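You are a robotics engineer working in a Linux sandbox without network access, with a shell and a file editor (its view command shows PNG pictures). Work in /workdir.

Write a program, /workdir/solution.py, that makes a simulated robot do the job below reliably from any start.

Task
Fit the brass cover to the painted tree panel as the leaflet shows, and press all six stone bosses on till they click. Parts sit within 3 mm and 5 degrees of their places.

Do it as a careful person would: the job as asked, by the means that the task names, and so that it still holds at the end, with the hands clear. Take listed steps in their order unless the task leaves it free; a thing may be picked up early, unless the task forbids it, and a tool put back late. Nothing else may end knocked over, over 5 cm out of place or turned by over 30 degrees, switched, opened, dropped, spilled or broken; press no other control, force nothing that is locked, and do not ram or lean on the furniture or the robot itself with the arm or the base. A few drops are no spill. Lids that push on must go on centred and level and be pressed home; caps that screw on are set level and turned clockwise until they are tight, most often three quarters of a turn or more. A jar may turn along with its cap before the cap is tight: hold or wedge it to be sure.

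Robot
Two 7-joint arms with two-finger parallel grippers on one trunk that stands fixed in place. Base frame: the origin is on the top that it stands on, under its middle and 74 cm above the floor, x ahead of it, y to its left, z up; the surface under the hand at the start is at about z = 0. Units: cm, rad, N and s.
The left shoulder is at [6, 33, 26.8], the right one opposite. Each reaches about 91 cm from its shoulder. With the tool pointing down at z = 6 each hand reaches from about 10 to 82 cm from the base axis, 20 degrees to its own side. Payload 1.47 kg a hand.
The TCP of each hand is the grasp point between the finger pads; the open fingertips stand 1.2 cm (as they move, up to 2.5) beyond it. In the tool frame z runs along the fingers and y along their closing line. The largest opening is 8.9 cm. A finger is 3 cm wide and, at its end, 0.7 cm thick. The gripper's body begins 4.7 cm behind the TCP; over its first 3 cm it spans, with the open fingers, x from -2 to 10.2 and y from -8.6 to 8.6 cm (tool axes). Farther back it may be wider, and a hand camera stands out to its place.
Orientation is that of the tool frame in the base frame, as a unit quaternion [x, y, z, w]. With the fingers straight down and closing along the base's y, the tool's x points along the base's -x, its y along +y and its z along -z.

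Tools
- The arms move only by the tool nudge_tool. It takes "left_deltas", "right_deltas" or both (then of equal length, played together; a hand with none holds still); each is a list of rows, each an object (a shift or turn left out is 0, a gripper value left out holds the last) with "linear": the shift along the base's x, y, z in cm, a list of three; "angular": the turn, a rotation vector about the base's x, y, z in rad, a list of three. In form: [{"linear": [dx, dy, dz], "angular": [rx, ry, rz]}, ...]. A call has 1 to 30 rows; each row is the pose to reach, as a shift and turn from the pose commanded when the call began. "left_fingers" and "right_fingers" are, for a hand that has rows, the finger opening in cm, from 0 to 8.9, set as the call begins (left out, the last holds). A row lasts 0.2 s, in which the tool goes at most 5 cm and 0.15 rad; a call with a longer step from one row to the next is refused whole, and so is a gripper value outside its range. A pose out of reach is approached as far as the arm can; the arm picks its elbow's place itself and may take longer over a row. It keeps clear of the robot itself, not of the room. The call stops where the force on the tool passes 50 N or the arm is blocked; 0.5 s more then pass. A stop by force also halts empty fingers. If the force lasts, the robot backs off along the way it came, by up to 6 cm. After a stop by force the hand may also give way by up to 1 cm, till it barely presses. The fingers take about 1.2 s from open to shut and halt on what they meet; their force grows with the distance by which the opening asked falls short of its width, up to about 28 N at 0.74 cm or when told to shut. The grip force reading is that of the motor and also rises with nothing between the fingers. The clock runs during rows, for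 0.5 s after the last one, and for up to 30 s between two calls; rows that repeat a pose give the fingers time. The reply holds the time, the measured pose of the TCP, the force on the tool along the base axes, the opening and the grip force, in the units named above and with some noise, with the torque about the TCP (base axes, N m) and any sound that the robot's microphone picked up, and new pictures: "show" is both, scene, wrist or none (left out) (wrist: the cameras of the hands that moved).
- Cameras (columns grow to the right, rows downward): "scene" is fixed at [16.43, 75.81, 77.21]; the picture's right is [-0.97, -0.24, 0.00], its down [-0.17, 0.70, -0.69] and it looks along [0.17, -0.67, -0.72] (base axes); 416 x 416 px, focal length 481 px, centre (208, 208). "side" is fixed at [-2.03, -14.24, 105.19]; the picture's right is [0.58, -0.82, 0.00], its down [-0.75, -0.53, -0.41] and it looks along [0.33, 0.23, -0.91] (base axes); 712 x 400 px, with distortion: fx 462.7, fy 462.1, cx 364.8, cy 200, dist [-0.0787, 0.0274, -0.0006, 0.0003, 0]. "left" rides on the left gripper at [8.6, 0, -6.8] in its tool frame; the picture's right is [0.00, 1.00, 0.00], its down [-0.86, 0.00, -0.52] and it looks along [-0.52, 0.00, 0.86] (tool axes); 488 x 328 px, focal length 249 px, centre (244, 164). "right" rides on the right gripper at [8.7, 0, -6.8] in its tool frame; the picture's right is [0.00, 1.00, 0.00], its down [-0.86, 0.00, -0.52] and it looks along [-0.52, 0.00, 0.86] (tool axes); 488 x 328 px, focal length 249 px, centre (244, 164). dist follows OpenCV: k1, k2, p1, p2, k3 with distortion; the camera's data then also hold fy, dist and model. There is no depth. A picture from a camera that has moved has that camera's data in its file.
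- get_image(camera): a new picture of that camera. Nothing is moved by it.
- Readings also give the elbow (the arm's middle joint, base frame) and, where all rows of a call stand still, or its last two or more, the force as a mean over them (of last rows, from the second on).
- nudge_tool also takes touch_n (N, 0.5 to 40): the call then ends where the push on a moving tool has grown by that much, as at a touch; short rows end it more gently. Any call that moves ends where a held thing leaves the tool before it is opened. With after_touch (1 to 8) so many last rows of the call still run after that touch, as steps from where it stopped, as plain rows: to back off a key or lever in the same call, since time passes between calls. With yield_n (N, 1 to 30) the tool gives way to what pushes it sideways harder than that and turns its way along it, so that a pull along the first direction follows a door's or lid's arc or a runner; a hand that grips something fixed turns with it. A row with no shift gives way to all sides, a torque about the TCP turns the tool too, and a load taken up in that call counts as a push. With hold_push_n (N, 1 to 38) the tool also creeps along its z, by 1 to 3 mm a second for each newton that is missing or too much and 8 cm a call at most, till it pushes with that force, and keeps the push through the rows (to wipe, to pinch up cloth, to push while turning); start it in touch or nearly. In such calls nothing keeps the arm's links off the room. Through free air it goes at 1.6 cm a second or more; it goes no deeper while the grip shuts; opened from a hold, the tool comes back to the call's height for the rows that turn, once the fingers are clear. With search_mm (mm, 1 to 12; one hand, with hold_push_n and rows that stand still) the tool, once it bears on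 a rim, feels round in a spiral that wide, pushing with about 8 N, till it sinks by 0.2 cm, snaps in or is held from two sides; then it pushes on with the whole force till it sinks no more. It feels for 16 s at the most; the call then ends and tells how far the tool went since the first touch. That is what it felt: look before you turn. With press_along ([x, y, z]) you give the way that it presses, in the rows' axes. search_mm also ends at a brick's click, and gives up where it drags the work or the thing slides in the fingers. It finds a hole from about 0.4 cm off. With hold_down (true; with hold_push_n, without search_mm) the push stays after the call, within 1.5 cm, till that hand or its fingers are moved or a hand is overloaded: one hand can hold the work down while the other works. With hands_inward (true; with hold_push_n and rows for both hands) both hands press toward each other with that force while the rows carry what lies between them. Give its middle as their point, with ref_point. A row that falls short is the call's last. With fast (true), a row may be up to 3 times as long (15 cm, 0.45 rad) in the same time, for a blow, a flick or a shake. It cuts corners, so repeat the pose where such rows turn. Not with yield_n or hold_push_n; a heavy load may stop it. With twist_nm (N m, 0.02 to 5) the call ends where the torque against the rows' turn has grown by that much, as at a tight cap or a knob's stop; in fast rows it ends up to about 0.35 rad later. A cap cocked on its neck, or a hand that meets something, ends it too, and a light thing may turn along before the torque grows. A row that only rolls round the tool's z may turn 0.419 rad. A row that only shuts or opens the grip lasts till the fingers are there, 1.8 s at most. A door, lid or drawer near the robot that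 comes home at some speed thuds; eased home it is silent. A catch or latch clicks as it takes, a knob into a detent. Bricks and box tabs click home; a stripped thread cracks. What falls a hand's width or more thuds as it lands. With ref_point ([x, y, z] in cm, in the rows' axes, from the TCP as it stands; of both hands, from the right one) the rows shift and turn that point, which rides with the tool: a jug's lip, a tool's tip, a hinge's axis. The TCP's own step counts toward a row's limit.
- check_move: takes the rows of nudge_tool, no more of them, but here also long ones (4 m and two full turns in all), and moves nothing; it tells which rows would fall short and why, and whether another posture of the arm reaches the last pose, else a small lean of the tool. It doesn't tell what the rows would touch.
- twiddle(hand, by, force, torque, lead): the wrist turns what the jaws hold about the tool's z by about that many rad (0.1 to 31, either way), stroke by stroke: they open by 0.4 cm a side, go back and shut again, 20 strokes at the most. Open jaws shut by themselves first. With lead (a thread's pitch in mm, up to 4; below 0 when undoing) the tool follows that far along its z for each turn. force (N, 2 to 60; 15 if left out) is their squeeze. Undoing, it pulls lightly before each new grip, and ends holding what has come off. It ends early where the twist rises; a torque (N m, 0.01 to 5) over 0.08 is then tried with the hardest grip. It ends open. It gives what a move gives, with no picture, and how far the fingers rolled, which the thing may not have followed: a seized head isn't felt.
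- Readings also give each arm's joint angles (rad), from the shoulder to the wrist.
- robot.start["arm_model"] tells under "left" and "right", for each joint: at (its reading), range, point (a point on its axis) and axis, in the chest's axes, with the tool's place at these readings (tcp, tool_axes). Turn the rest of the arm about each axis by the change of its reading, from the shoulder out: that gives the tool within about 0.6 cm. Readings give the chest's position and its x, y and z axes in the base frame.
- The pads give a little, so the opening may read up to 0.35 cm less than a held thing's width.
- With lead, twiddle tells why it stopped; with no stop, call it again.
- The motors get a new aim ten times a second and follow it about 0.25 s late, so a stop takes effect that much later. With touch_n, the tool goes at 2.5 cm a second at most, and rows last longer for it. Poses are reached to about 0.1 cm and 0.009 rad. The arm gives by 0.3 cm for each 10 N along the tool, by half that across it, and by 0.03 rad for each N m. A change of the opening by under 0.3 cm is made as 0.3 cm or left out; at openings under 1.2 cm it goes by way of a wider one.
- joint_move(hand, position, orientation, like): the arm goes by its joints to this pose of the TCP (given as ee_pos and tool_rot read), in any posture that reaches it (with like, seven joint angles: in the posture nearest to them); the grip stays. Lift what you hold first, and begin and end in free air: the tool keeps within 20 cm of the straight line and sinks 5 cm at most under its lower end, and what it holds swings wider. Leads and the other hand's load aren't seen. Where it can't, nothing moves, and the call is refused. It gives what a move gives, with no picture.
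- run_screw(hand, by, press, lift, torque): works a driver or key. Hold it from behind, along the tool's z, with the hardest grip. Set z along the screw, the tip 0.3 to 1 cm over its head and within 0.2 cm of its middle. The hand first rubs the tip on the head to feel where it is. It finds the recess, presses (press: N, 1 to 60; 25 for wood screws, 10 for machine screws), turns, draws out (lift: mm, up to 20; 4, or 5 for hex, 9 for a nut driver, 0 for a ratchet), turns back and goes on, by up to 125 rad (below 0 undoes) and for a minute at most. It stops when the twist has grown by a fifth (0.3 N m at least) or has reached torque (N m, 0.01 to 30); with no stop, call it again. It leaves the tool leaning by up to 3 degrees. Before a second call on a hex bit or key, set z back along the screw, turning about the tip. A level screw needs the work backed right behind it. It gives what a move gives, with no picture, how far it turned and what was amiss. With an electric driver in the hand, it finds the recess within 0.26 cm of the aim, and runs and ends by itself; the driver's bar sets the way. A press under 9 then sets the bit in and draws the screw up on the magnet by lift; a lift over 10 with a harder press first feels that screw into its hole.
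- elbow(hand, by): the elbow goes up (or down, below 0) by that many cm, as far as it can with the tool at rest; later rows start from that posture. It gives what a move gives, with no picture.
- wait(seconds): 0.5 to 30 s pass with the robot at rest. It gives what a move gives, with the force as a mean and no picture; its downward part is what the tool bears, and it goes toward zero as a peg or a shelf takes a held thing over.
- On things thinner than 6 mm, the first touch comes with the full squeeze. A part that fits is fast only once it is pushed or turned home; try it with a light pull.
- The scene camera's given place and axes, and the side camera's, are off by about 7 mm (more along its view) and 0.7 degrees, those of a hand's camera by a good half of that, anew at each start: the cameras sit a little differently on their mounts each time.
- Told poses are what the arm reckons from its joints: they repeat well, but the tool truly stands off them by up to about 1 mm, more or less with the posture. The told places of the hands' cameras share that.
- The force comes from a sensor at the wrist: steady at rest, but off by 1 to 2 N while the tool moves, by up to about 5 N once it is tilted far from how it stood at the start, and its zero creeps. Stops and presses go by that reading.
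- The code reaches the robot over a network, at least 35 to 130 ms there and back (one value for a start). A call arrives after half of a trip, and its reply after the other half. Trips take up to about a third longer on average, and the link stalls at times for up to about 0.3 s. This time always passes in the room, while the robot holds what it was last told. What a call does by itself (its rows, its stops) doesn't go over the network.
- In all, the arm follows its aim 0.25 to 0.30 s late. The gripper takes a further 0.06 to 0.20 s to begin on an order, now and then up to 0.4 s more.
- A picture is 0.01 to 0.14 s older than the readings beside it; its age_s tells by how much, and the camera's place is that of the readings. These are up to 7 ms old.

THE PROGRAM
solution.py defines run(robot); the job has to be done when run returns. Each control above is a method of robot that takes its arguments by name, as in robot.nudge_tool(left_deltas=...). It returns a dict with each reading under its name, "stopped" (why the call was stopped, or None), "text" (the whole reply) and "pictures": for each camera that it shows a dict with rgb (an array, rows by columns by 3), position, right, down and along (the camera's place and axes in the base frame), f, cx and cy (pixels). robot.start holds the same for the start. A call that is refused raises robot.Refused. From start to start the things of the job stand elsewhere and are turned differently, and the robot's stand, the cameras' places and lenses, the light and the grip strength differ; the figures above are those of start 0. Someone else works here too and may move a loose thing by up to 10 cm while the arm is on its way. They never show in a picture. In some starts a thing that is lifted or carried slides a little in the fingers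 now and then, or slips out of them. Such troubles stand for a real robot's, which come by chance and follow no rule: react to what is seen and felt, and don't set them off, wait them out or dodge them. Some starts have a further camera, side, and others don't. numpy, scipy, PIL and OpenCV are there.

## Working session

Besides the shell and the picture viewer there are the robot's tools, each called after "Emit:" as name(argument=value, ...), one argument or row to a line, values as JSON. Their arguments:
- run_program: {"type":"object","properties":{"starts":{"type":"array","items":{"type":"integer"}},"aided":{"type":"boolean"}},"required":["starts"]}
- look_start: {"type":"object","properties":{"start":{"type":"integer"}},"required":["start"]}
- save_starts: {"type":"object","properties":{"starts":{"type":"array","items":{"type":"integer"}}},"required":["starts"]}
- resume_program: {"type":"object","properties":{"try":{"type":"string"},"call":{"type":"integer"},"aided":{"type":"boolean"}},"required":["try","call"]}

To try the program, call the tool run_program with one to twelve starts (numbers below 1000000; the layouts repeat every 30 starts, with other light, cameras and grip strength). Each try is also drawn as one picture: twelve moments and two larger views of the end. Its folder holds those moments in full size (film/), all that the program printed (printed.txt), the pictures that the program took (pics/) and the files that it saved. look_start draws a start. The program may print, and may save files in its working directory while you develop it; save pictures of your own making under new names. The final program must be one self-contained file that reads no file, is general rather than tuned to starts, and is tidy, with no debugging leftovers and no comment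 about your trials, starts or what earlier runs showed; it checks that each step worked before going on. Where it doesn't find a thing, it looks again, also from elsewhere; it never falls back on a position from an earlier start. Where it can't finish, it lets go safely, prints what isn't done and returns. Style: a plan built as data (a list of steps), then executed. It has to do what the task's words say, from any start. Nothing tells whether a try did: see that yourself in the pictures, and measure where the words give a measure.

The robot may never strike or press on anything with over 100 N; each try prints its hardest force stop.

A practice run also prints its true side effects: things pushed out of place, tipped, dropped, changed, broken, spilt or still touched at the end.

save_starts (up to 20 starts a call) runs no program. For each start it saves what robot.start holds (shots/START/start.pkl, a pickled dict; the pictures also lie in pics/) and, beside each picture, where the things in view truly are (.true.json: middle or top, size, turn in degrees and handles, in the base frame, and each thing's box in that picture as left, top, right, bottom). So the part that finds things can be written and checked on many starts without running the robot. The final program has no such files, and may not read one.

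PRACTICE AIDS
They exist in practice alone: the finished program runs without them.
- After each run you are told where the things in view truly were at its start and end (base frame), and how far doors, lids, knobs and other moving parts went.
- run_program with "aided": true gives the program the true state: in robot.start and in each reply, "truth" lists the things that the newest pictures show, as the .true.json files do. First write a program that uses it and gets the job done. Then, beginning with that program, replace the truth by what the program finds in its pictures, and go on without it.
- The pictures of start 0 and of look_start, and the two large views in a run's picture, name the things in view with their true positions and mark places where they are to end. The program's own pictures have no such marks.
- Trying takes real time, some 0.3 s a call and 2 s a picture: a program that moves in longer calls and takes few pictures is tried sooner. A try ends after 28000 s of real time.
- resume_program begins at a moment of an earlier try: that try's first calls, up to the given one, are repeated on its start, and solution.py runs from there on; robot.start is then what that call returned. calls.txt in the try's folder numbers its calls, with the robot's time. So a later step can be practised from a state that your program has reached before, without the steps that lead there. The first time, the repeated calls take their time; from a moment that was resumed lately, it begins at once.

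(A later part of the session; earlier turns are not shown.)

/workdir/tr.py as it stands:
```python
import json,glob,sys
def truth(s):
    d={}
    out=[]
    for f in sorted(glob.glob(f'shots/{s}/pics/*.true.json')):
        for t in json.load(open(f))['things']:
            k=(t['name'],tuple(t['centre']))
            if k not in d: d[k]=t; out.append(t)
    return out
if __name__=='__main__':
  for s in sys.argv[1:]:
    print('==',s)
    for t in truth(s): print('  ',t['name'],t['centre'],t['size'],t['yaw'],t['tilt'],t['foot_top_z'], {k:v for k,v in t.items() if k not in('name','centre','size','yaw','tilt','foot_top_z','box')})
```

```bash
cd /workdir; python3 - <<'E'
from tr import truth
ab={'long brass strip':'L','short brass strip':'S','brass arch':'A','red stone boss':'R','green stone boss':'G','painted tree panel':'P','brass cover work board':'B','brass cover leaflet':'F'}
for s in range(30):
    T=truth(s)
    P=[t for t in T if t['name']=='painted tree panel'][0]
    B=[t for t in T if ab[t['name']]=='B'][0]
    F=[t for t in T if ab[t['name']]=='F'][0]
    odd=[f"{ab[t['name']]}({t['centre'][0]:.0f},{t['centre'][1]:.0f},{t['centre'][2]}) t{t['tilt']}" for t in T if ab[t['name']] in 'LSARG' and (t['tilt']!=0 or t['foot_top_z'][0]!=1.2)]
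    print(s,len(T),'P',P['centre'][:2],P['yaw'],'B',B['centre'][:2],B['yaw'],'F',F['centre'][:2],F['yaw'],'|',' '.join(odd))
E
```

```text
0 14 P [35.9, 0.0] -90.0 B [35.9, 0.0] -90.0 F [61.9, 0.0] -90.0 | A(21,-19,1.6) t12 R(42,43,1.0) t180 R(20,16,1.4) t36 R(20,33,1.4) t41 G(18,25,0.9) t133 G(26,41,1.0) t0
1 14 P [30.9, -5.0] -90.0 B [30.9, -5.0] -90.0 F [56.9, -5.0] -90.0 | L(48,35,1.2) t90 R(14,16,1.4) t37 G(13,6,0.9) t133
2 14 P [35.9, -10.0] -90.0 B [35.9, -10.0] -90.0 F [62.2, -15.1] -90.0 | L(20,20,1.4) t18 A(20,-14,1.5) t20 R(52,26,1.0) t0
3 14 P [35.9, -10.0] -90.0 B [35.9, -10.0] -90.0 F [61.9, -10.0] -90.0 | S(52,-36,1.6) t10
4 14 P [35.9, 0.0] -90.0 B [35.9, 0.0] -90.0 F [61.9, 0.0] -90.0 | R(46,43,1.0) t144
5 14 P [35.9, -15.0] -90.0 B [35.9, -15.0] -90.0 F [61.9, -15.0] -90.0 | G(26,26,1.0) t0 G(33,26,0.9) t90
6 14 P [35.9, -10.0] -90.0 B [35.9, -10.0] -90.0 F [61.9, -10.0] -90.0 | L(25,30,1.8) t7
7 14 P [30.9, 0.0] -90.0 B [30.9, 0.0] -90.0 F [56.9, 0.0] -90.0 | L(42,42,0.6) t0 R(27,41,1.4) t39
8 14 P [35.9, 0.0] -90.0 B [35.9, 0.0] -90.0 F [62.1, 0.0] -90.0 | R(50,43,1.0) t144
9 14 P [35.9, -5.0] -90.0 B [35.9, -5.0] -90.0 F [61.9, -5.0] -90.0 | R(54,31,1.0) t144
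10 14 P [35.9, -10.0] -90.0 B [35.9, -10.0] -90.0 F [61.9, -10.0] -90.0 | 
11 14 P [35.9, -15.0] -90.0 B [35.9, -15.0] -90.0 F [61.9, -15.0] -90.0 | R(18,22,1.0) t135 G(43,28,0.9) t133
12 14 P [30.9, -5.0] -90.0 B [30.9, -5.0] -90.0 F [56.9, -5.0] -90.0 | L(25,36,1.7) t6 R(11,20,1.2) t86
13 14 P [35.9, -5.0] -90.0 B [35.9, -5.0] -90.0 F [61.9, -5.0] -90.0 | S(52,-35,1.6) t10 A(19,-18,1.3) t16 G(18,8,0.9) t133 G(52,32,1.0) t0
14 14 P [35.9, -10.0] -90.0 B [35.9, -10.0] -90.0 F [61.9, -10.0] -90.0 | R(17,30,1.0) t180 G(45,32,0.9) t133
15 14 P [35.9, -10.0] -90.0 B [35.9, -10.0] -90.0 F [62.0, -15.0] -90.0 | R(33,35,1.1) t90 G(44,34,0.9) t90
16 14 P [30.9, -5.0] -90.0 B [30.9, -5.0] -90.0 F [56.9, -5.0] -90.0 | R(45,40,1.1) t90 R(12,-2,1.0) t144
17 14 P [35.9, 5.0] -90.0 B [35.9, 5.0] -90.0 F [61.9, 5.0] -90.0 | L(18,17,0.6) t0 R(35,46,1.4) t38
18 14 P [30.9, -5.0] -90.0 B [30.9, -5.0] -90.0 F [56.9, -5.0] -90.0 | R(47,27,1.0) t0
19 14 P [35.9, 0.0] -90.0 B [35.9, 0.0] -90.0 F [61.9, 0.0] -90.0 | L(20,32,1.6) t10 R(20,16,1.0) t0 G(48,41,1.0) t0
20 14 P [35.9, 0.0] -90.0 B [35.9, 0.0] -90.0 F [61.9, 0.0] -90.0 | A(21,-23,1.6) t11 R(56,28,1.1) t90 R(33,41,1.4) t35
21 14 P [30.9, -5.0] -90.0 B [30.9, -5.0] -90.0 F [56.9, -5.0] -90.0 | S(47,-34,1.6) t12 G(47,19,1.0) t0
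22 14 P [30.9, 0.0] -90.0 B [30.9, 0.0] -90.0 F [56.9, 0.0] -90.0 | G(47,25,1.0) t0
23 14 P [35.9, 0.0] -90.0 B [35.9, 0.0] -90.0 F [61.9, 0.0] -90.0 | R(36,45,1.1) t90 G(54,40,0.9) t133
24 14 P [35.9, -10.0] -90.0 B [35.9, -10.0] -90.0 F [61.9, -10.0] -90.0 | S(52,-38,1.6) t11 R(19,9,1.1) t90
25 14 P [30.9, -5.0] -90.0 B [30.9, -5.0] -90.0 F [56.9, -5.0] -90.0 | 
26 14 P [35.9, -10.0] -90.0 B [35.9, -10.0] -90.0 F [61.9, -10.0] -90.0 | R(52,28,1.0) t0 R(20,15,1.4) t41 G(20,8,1.0) t0
27 14 P [35.9, -10.0] -90.0 B [35.9, -10.0] -90.0 F [61.9, -10.0] -90.0 | L(19,13,1.7) t6 S(51,-39,1.7) t12 R(20,26,1.4) t43
28 14 P [30.9, -5.0] -90.0 B [30.9, -5.0] -90.0 F [56.9, -5.0] -90.0 | 
29 14 P [30.9, -5.0] -90.0 B [30.9, -5.0] -90.0 F [56.9, -5.0] -90.0 | L(13,-1,0.6) t0 R(51,27,1.1) t90 R(24,36,1.4) t34
```

```bash
cd /workdir; python3 - <<'E'
import cv2,numpy as np
ims=[]
for s in [0,1,2,3]:
    r=[cv2.resize(cv2.imread(f'shots/{s}/pics/000_{c}.png'),None,fx=1.5,fy=1.5,interpolation=cv2.INTER_CUBIC) for c in ('right','left')]
    ims.append(np.hstack(r))
cv2.imwrite('v.png',np.vstack(ims))
E
```

```text
(no output)
```

View /workdir/v.png

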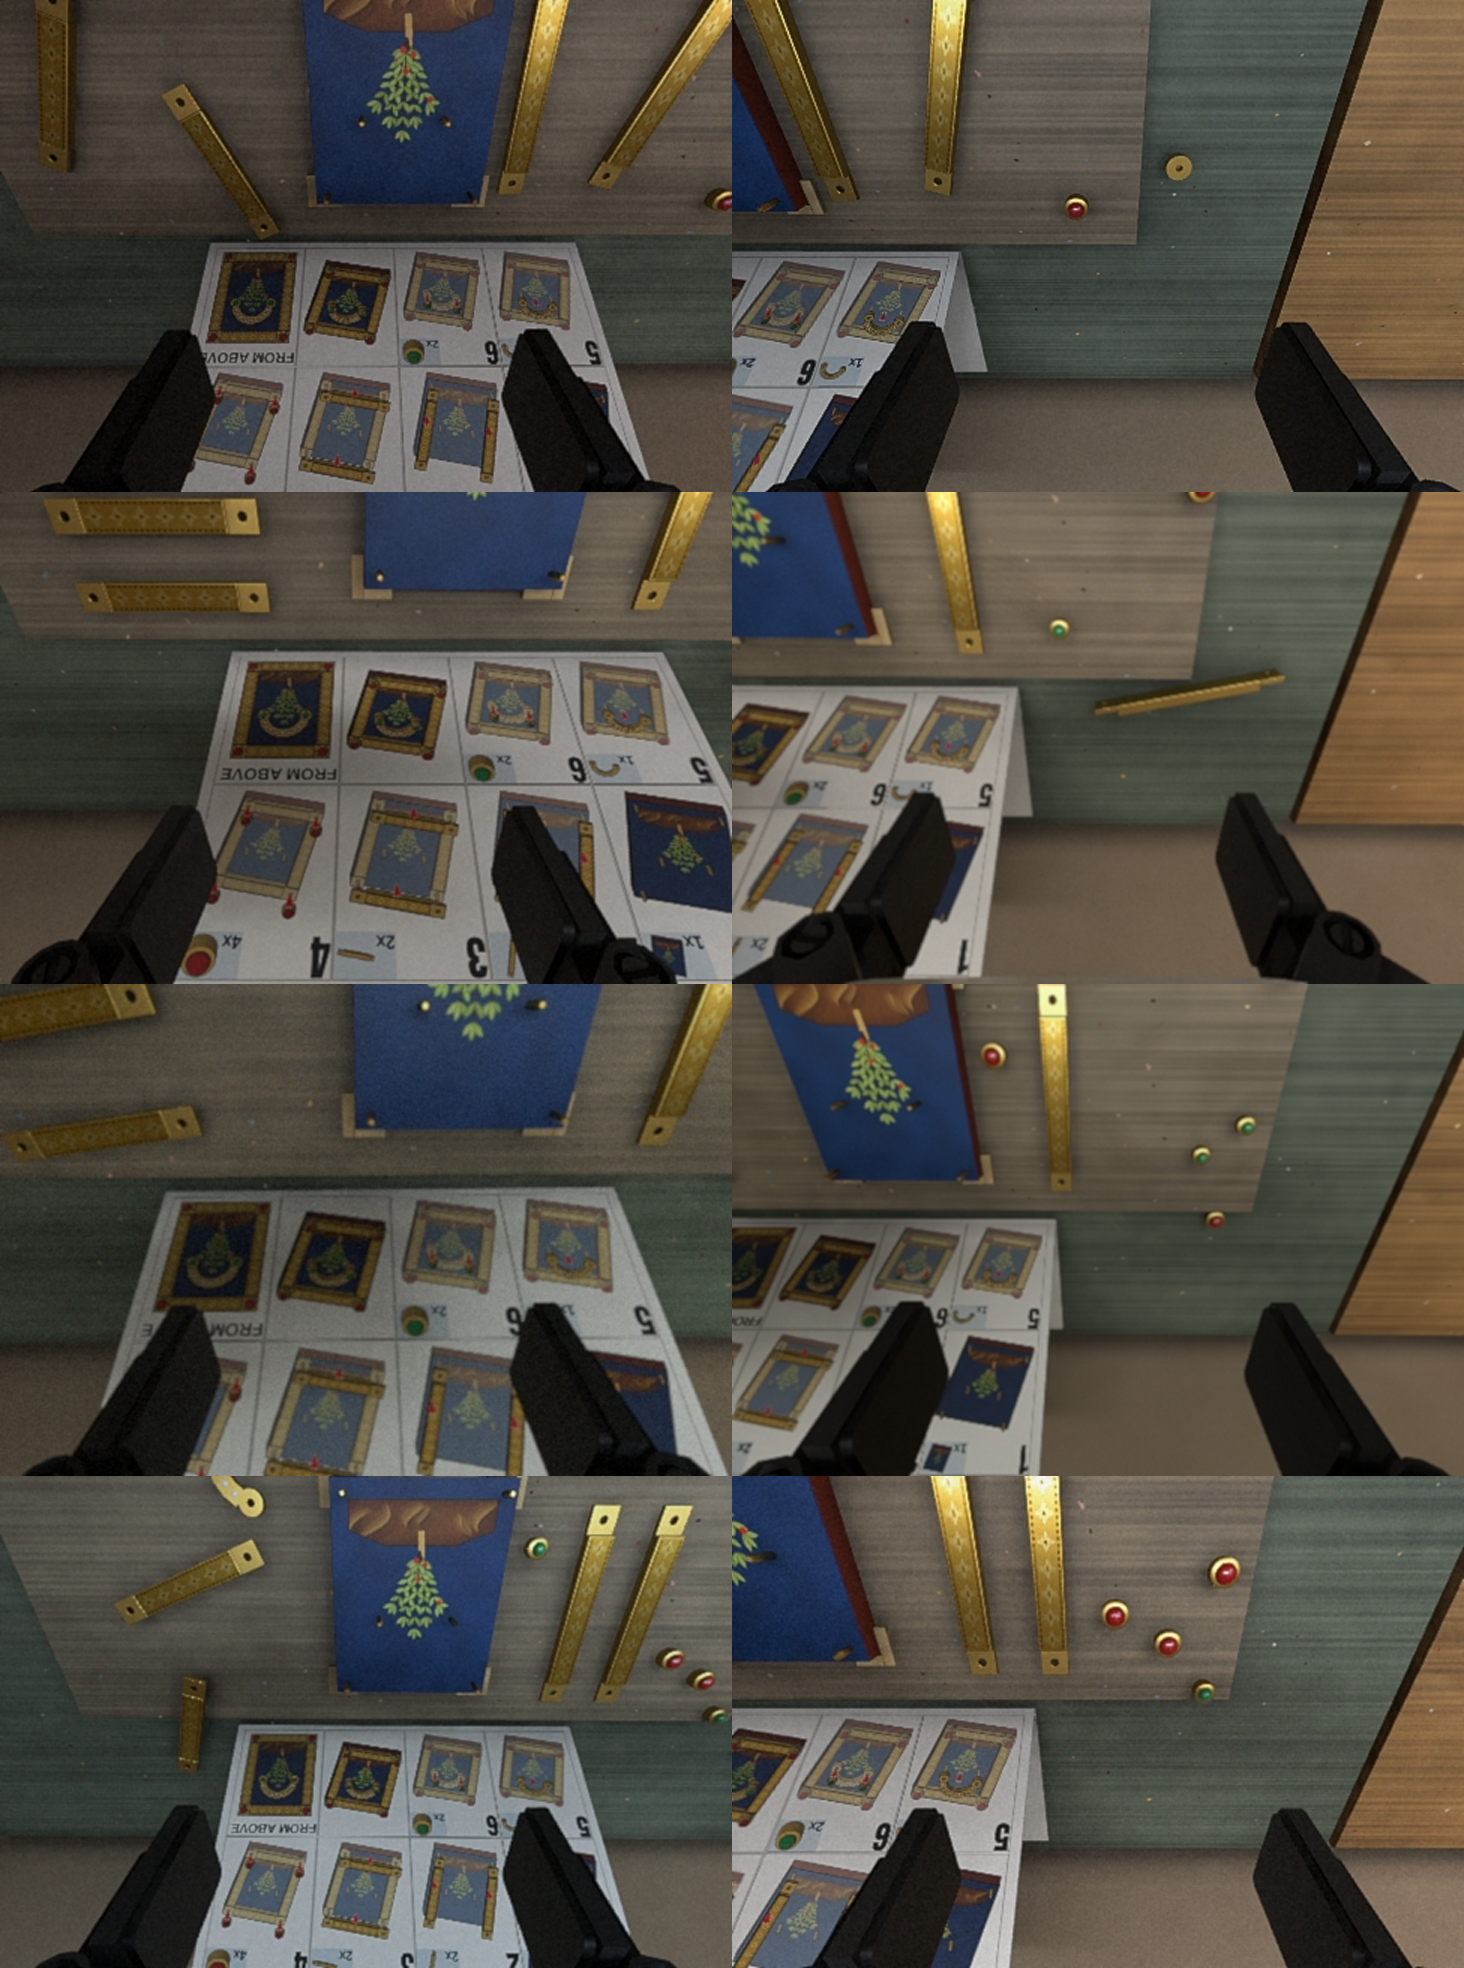

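```bash
cd /workdir; mkdir -p dev; cat > dev/base.py <<'E'
import numpy as np, cv2, pickle, math
from scipy.spatial.transform import Rotation as Rot
DOWN = Rot.from_quat([0,1,0,0]).as_matrix()
def rz(a): return Rot.from_rotvec([0,0,a]).as_matrix()
def ry(a): return Rot.from_rotvec([0,a,0]).as_matrix()
def rx(a): return Rot.from_rotvec([a,0,0]).as_matrix()
def ori(yaw=0,pitch=0):
    # pitch>0: fingers swing forward (away from the camera side), camera goes down; pitch<0: camera up
    return rz(math.radians(yaw))@ry(-math.radians(pitch))@DOWN
class X:
    def __init__(s,robot):
        s.r=robot; s.last=robot.start; s.shots=[]
        s.cmd={h:s.meas(h) for h in('left','right')}
    def meas(s,h):
        return np.array(s.last[h+'_ee_pos'],float),Rot.from_quat(s.last[h+'_tool_rot']).as_matrix()
    def rows(s,h,p,R,step=4.0,astep=0.13):
        p0,R0=s.cmd[h]
        d=np.array(p,float)-p0; w=Rot.from_matrix(R@R0.T).as_rotvec()
        n=max(1,int(math.ceil(max(np.linalg.norm(d)/step,np.linalg.norm(w)/astep))))
        return [{'linear':(d*i/n).tolist(),'angular':(w*i/n).tolist()} for i in range(1,n+1)]
    def go(s,h,p,R=None,fingers=None,step=4.0,astep=0.13,hold=0,**k):
        if R is None: R=s.cmd[h][1]
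        rows=s.rows(h,p,R,step,astep); rows+= [rows[-1]]*hold
        kw={h+'_deltas':rows}
        if fingers is not None: kw[h+'_fingers']=fingers
        s.last=s.r.nudge_tool(**kw,**k)
        m=s.meas(h)
        if s.last['stopped'] or np.linalg.norm(m[0]-p)>0.5:
            print('STOP',h,s.last['stopped'],np.round(m[0],2),np.round(p,2)); s.cmd[h]=m
        else: s.cmd[h]=(np.array(p,float),R)
        return s.last
    def shot(s,h,tag=''):
        r=s.r.get_image(camera=h)
        s.shots.append(dict(tag=tag,hand=h,pic=r['pictures'][h],pose=s.meas(h),truth=r.get('truth')))
        return r
    def save(s,name='shots.pkl'):
        pickle.dump(s.shots,open(name,'wb'))
    def look(s,h,target,dist,yaw=0,pitch=0,tag=''):
        R=ori(yaw,pitch)
        cam=np.array(target)-R@np.array([-0.52,0,0.856])*dist
        p=cam-R@np.array([8.6,0,-6.8])
        s.go(h,p,R); return s.shot(h,tag)
E
cat dev/base.py > solution.py; cat >> solution.py <<'E'
def run(robot):
    x=X(robot)
    T=robot.start['truth']
    print(T if not isinstance(T,list) else len(T))
    P=np.array([35.9,-10,0])
    x.go('left',[35,35,30],ori())
    x.go('right',[32,-10,30],ori())
    for dy in (10,-10):
        for (fx,fz) in ((58.3,16.5),(54.6,6.5)):
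            r=x.look('right',[fx,-10+dy,fz],23,0,35,'leaf')
    print(r['text']); print(r.keys())
    x.go('right',[32,-10,25],ori())
    x.look('right',[35.9,-10,4],26,0,-31,'panel top')
    x.look('right',[35.9,-10,4],24,0,0,'panel')
    x.look('right',[27,-10,4],17,0,0,'panel near')
    x.look('right',[27,-17,4],16,0,0,'panel near')
    x.save()
E
```

```text
(no output)
```

Emit:
run_program(
  starts=[10],
  aided=true,
)

```text
start 10: the program ran to its end; ended at 22 s after 19 calls; force stops 0; side effects: none; picture: runs/003_start10/film.png
truly, at the start (base frame, cm): long brass strip middle [24.0, 26.4, 1.8], turned 86.0 degrees; long brass strip middle [31.2, 23.1, 1.8], turned -91.0 degrees; short brass strip middle [39.1, -25.6, 1.8], turned -27.0 degrees; short brass strip middle [39.2, -43.6, 1.8], turned 104.0 degrees; brass arch middle [21.4, -33.2, 1.8], turned -70.0 degrees; red stone boss middle [43.4, 15.8, 2.2], turned -26.0 degrees; red stone boss middle [26.5, 3.6, 2.2], turned 62.0 degrees; red stone boss middle [21.8, 7.4, 2.2], turned 45.0 degrees; red stone boss middle [22.6, 13.6, 2.2], turned 101.0 degrees; green stone boss middle [41.7, 2.8, 2.2], turned 34.0 degrees; green stone boss middle [41.9, 7.2, 2.2], turned 116.0 degrees; painted tree panel middle [35.9, -10.0, 3.5], turned -90.0 degrees; brass cover leaflet middle [61.9, -10.0, 13.3], turned -90.0 degrees; brass cover work board middle [35.9, -10.0, 1.0], turned -90.0 degrees
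truly, at the end (base frame, cm): long brass strip middle [24.0, 26.4, 1.8], turned 86.0 degrees; long brass strip middle [31.2, 23.1, 1.8], turned -91.0 degrees; short brass strip middle [39.1, -25.6, 1.8], turned -27.0 degrees; short brass strip middle [39.2, -43.6, 1.8], turned 104.0 degrees; brass arch middle [21.4, -33.2, 1.8], turned -70.0 degrees; red stone boss middle [43.4, 15.8, 2.2], turned -26.0 degrees; red stone boss middle [26.5, 3.6, 2.2], turned 62.0 degrees; red stone boss middle [21.8, 7.4, 2.2], turned 45.0 degrees; red stone boss middle [22.6, 13.6, 2.2], turned 101.0 degrees; green stone boss middle [41.7, 2.8, 2.2], turned 34.0 degrees; green stone boss middle [41.9, 7.2, 2.2], turned 116.0 degrees; painted tree panel middle [35.9, -10.0, 3.5], turned -90.0 degrees; brass cover work board middle [35.9, -10.0, 1.0], turned -90.0 degrees; brass cover leaflet middle [61.9, -10.0, 13.3], turned -90.0 degrees
14
taken
dict_keys(['stopped', 'text', 'taken', 'truth', 'pictures'])
```

```bash
cd /workdir; ls -R runs/003_start10 | head -60; cat runs/003_start10/calls.txt; python3 - <<'E'
import pickle,cv2,numpy as np
S=pickle.load(open('runs/003_start10/shots.pkl','rb'))
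ims=[cv2.resize(s['pic']['rgb'][::-1,::-1,::-1],None,fx=2,fy=2,interpolation=cv2.INTER_CUBIC) for s in S]
cv2.imwrite('v.png',np.vstack([np.hstack([ims[0],ims[2]]),np.hstack([ims[1],ims[3]])]))
cv2.imwrite('v2.png',np.vstack([np.hstack([ims[4],ims[5]]),np.hstack([ims[6],ims[7]])]))
E
```

```text
runs/003_start10:
calls.txt
film
film.png
pics
printed.txt
shots.pkl
solution.py

runs/003_start10/film:
00_0s.png
01_0s.png
02_6s.png
03_6s.png
04_6s.png
05_12s.png
06_12s.png
07_17s.png
08_17s.png
09_17s.png
10_22s.png
11_22s.png

runs/003_start10/pics:
000_left.json
000_left.png
000_right.json
000_right.png
000_scene.json
000_scene.png
000_side.json
000_side.png
005_right.json
005_right.png
007_right.json
007_right.png
009_right.json
009_right.png
012_right.json
012_right.png
016_right.json
016_right.png
018_right.json
018_right.png
020_right.json
020_right.png
022_right.json
022_right.png
1 2.6 s nudge_tool
2 4.1 s nudge_tool
3 5.9 s nudge_tool
4 6.0 s get_image
5 7.4 s nudge_tool
6 7.5 s get_image
7 10.2 s nudge_tool
8 10.3 s get_image
9 11.5 s nudge_tool
10 11.6 s get_image
11 14.1 s nudge_tool
12 16.5 s nudge_tool
13 16.6 s get_image
14 19.1 s nudge_tool
15 19.2 s get_image
16 20.2 s nudge_tool
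17 20.3 s get_image
18 21.4 s nudge_tool
19 21.5 s get_image
```

View /workdir/v.png

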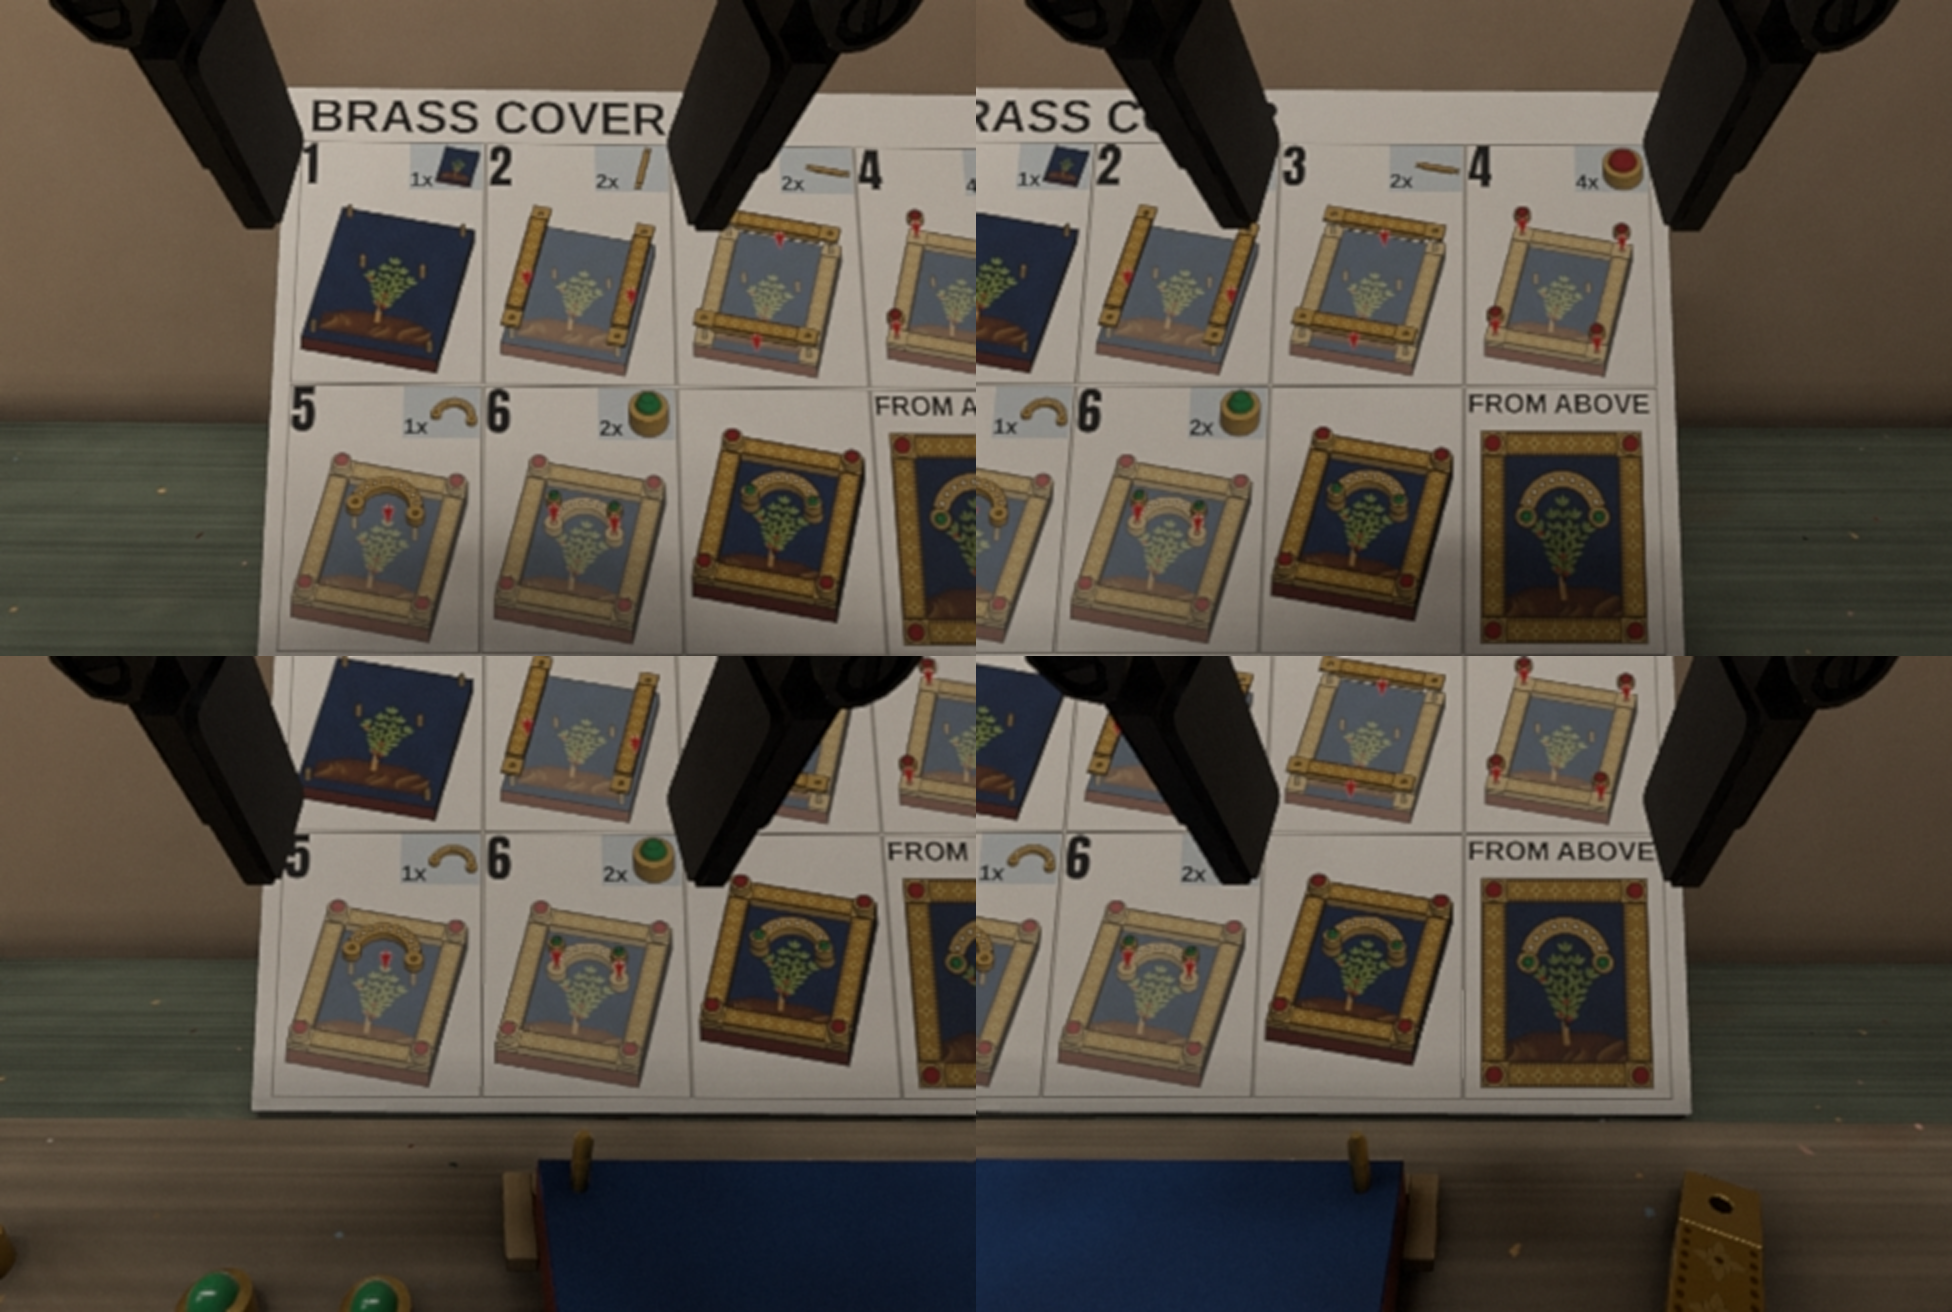

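View /workdir/v2.png

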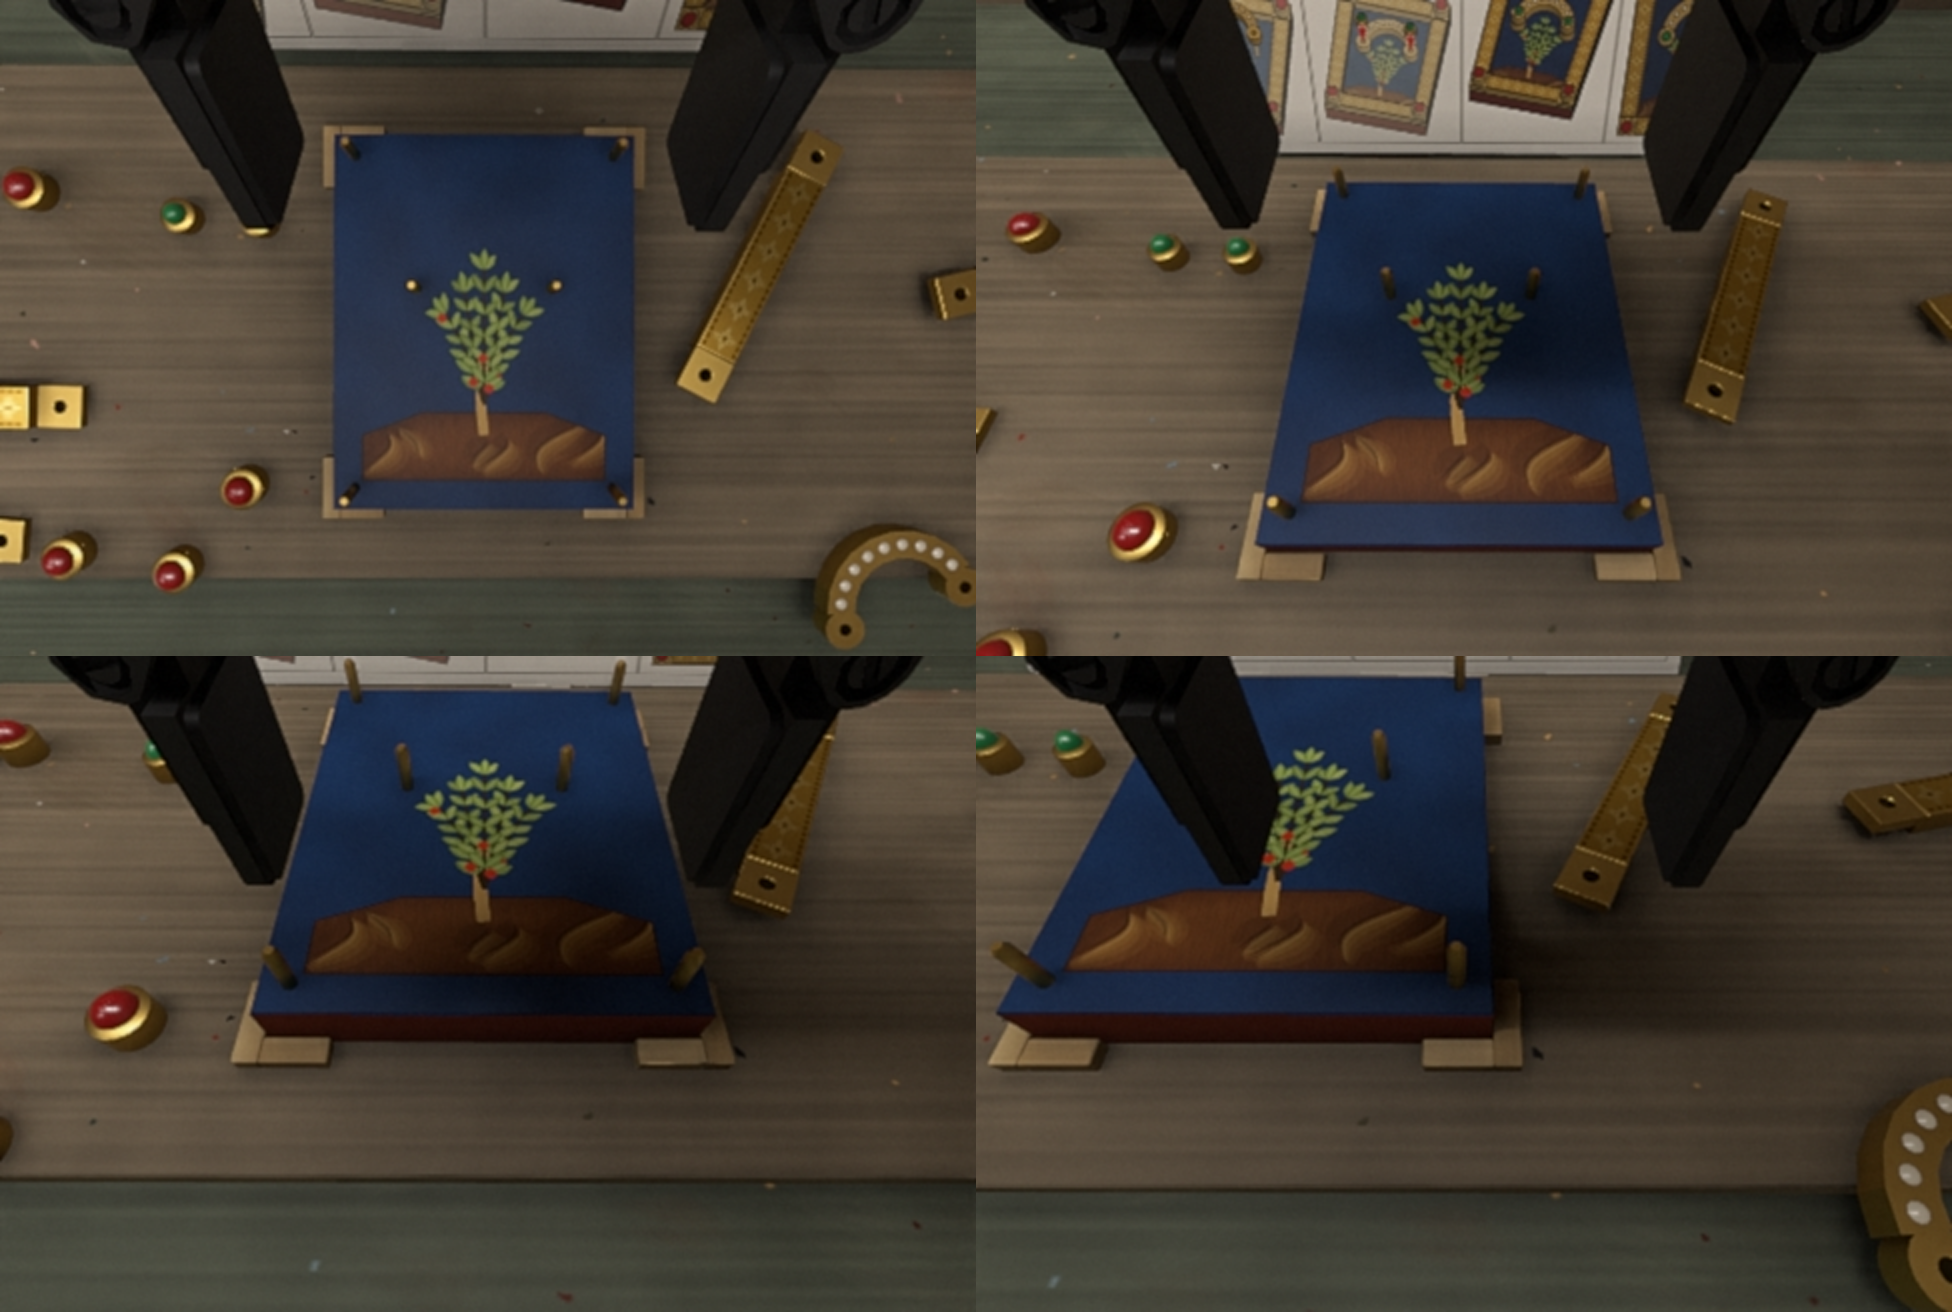

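```bash
cd /workdir; python3 - <<'E'
import cv2,numpy as np,pickle
ims=[cv2.imread(f'shots/{s}/pics/000_side.png') for s in (12,16,29,5)]
a=np.vstack([np.hstack(ims[:2]),np.hstack(ims[2:])])
cv2.imwrite('v.png',a)
for s in range(0,30,2):
    d=pickle.load(open(f'/workdir/shots/{s}/start.pkl','rb'))
    print(s,d['left_ee_pos'],d['left_joint angles'],d['right_ee_pos'],d['right_joint angles'])
E
```

```text
0 [39.14, 36.31, 28.29] [-0.873, -0.628, 0.604, 2.334, 0.349, 1.36, 2.702] [39.02, -3.65, 30.94] [0.646, -0.127, 0.075, 1.946, 0.01, 1.326, -2.424]
2 [37.55, 11.13, 34.96] [1.056, -0.346, -0.368, 2.014, -0.124, 1.452, -2.419] [45.99, -17.39, 25.91] [1.721, -0.476, -1.161, 2.098, -0.454, 1.276, -2.395]
4 [38.1, 26.2, 33.15] [1.422, -0.869, -0.77, 2.182, -0.567, 1.648, -2.328] [38.82, -4.86, 29.78] [0.623, -0.157, 0.079, 2.011, 0.012, 1.288, -2.445]
6 [38.43, 7.53, 32.38] [0.696, -0.227, -0.026, 2.005, -0.007, 1.363, -2.47] [36.67, -28.17, 35.38] [1.264, -0.841, -0.677, 2.161, -0.489, 1.682, -2.429]
8 [51.17, 40.54, 26.64] [-1.632, -0.333, 1.319, 1.988, 0.342, 1.257, 2.705] [50.64, -7.85, 35.53] [0.138, 0.133, 0.412, 1.529, -0.052, 1.489, -2.592]
10 [43.8, 14.97, 29.88] [0.702, -0.208, -0.23, 2.053, -0.049, 1.293, -2.653] [42.67, -17.92, 26.5] [1.431, -0.461, -0.89, 2.197, -0.37, 1.265, -2.433]
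12 [39.84, 23.59, 32.36] [0.628, -0.456, -0.284, 2.185, -0.12, 1.396, -2.752] [36.77, -13.46, 35.0] [1.038, -0.419, -0.37, 2.066, -0.15, 1.468, -2.431]
14 [44.52, 12.86, 27.55] [0.86, -0.155, -0.354, 2.061, -0.058, 1.225, -2.611] [41.75, -20.01, 29.64] [1.396, -0.55, -0.836, 2.162, -0.405, 1.384, -2.421]
16 [36.0, 15.41, 34.88] [1.096, -0.494, -0.426, 2.112, -0.199, 1.489, -2.409] [45.16, -10.15, 25.6] [0.527, -0.072, 0.002, 2.04, -0.002, 1.171, -2.615]
18 [42.82, 25.84, 31.66] [1.185, -0.539, -0.773, 2.124, -0.37, 1.433, -2.599] [37.53, -11.15, 35.96] [0.871, -0.325, -0.216, 1.984, -0.07, 1.475, -2.471]
20 [32.64, 21.64, 36.48] [1.129, -0.733, -0.456, 2.189, -0.297, 1.63, -2.382] [37.8, -10.28, 32.86] [0.829, -0.305, -0.176, 2.058, -0.054, 1.384, -2.473]
22 [38.1, 26.18, 33.68] [1.426, -0.859, -0.766, 2.162, -0.557, 1.662, -2.334] [44.7, -12.13, 28.47] [0.724, -0.134, -0.216, 2.021, -0.031, 1.25, -2.621]
24 [38.76, 5.83, 32.21] [0.623, -0.183, 0.063, 1.969, 0.012, 1.354, -2.459] [38.39, -25.9, 32.04] [1.274, -0.763, -0.728, 2.218, -0.482, 1.546, -2.431]
26 [41.77, 19.95, 25.79] [0.66, -0.332, -0.276, 2.276, -0.096, 1.185, -2.709] [35.21, -17.16, 33.12] [1.079, -0.564, -0.431, 2.206, -0.227, 1.459, -2.409]
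28 [43.93, 23.04, 30.84] [1.218, -0.45, -0.787, 2.101, -0.319, 1.379, -2.594] [36.9, -13.16, 34.3] [1.052, -0.412, -0.382, 2.08, -0.15, 1.447, -2.424]
```

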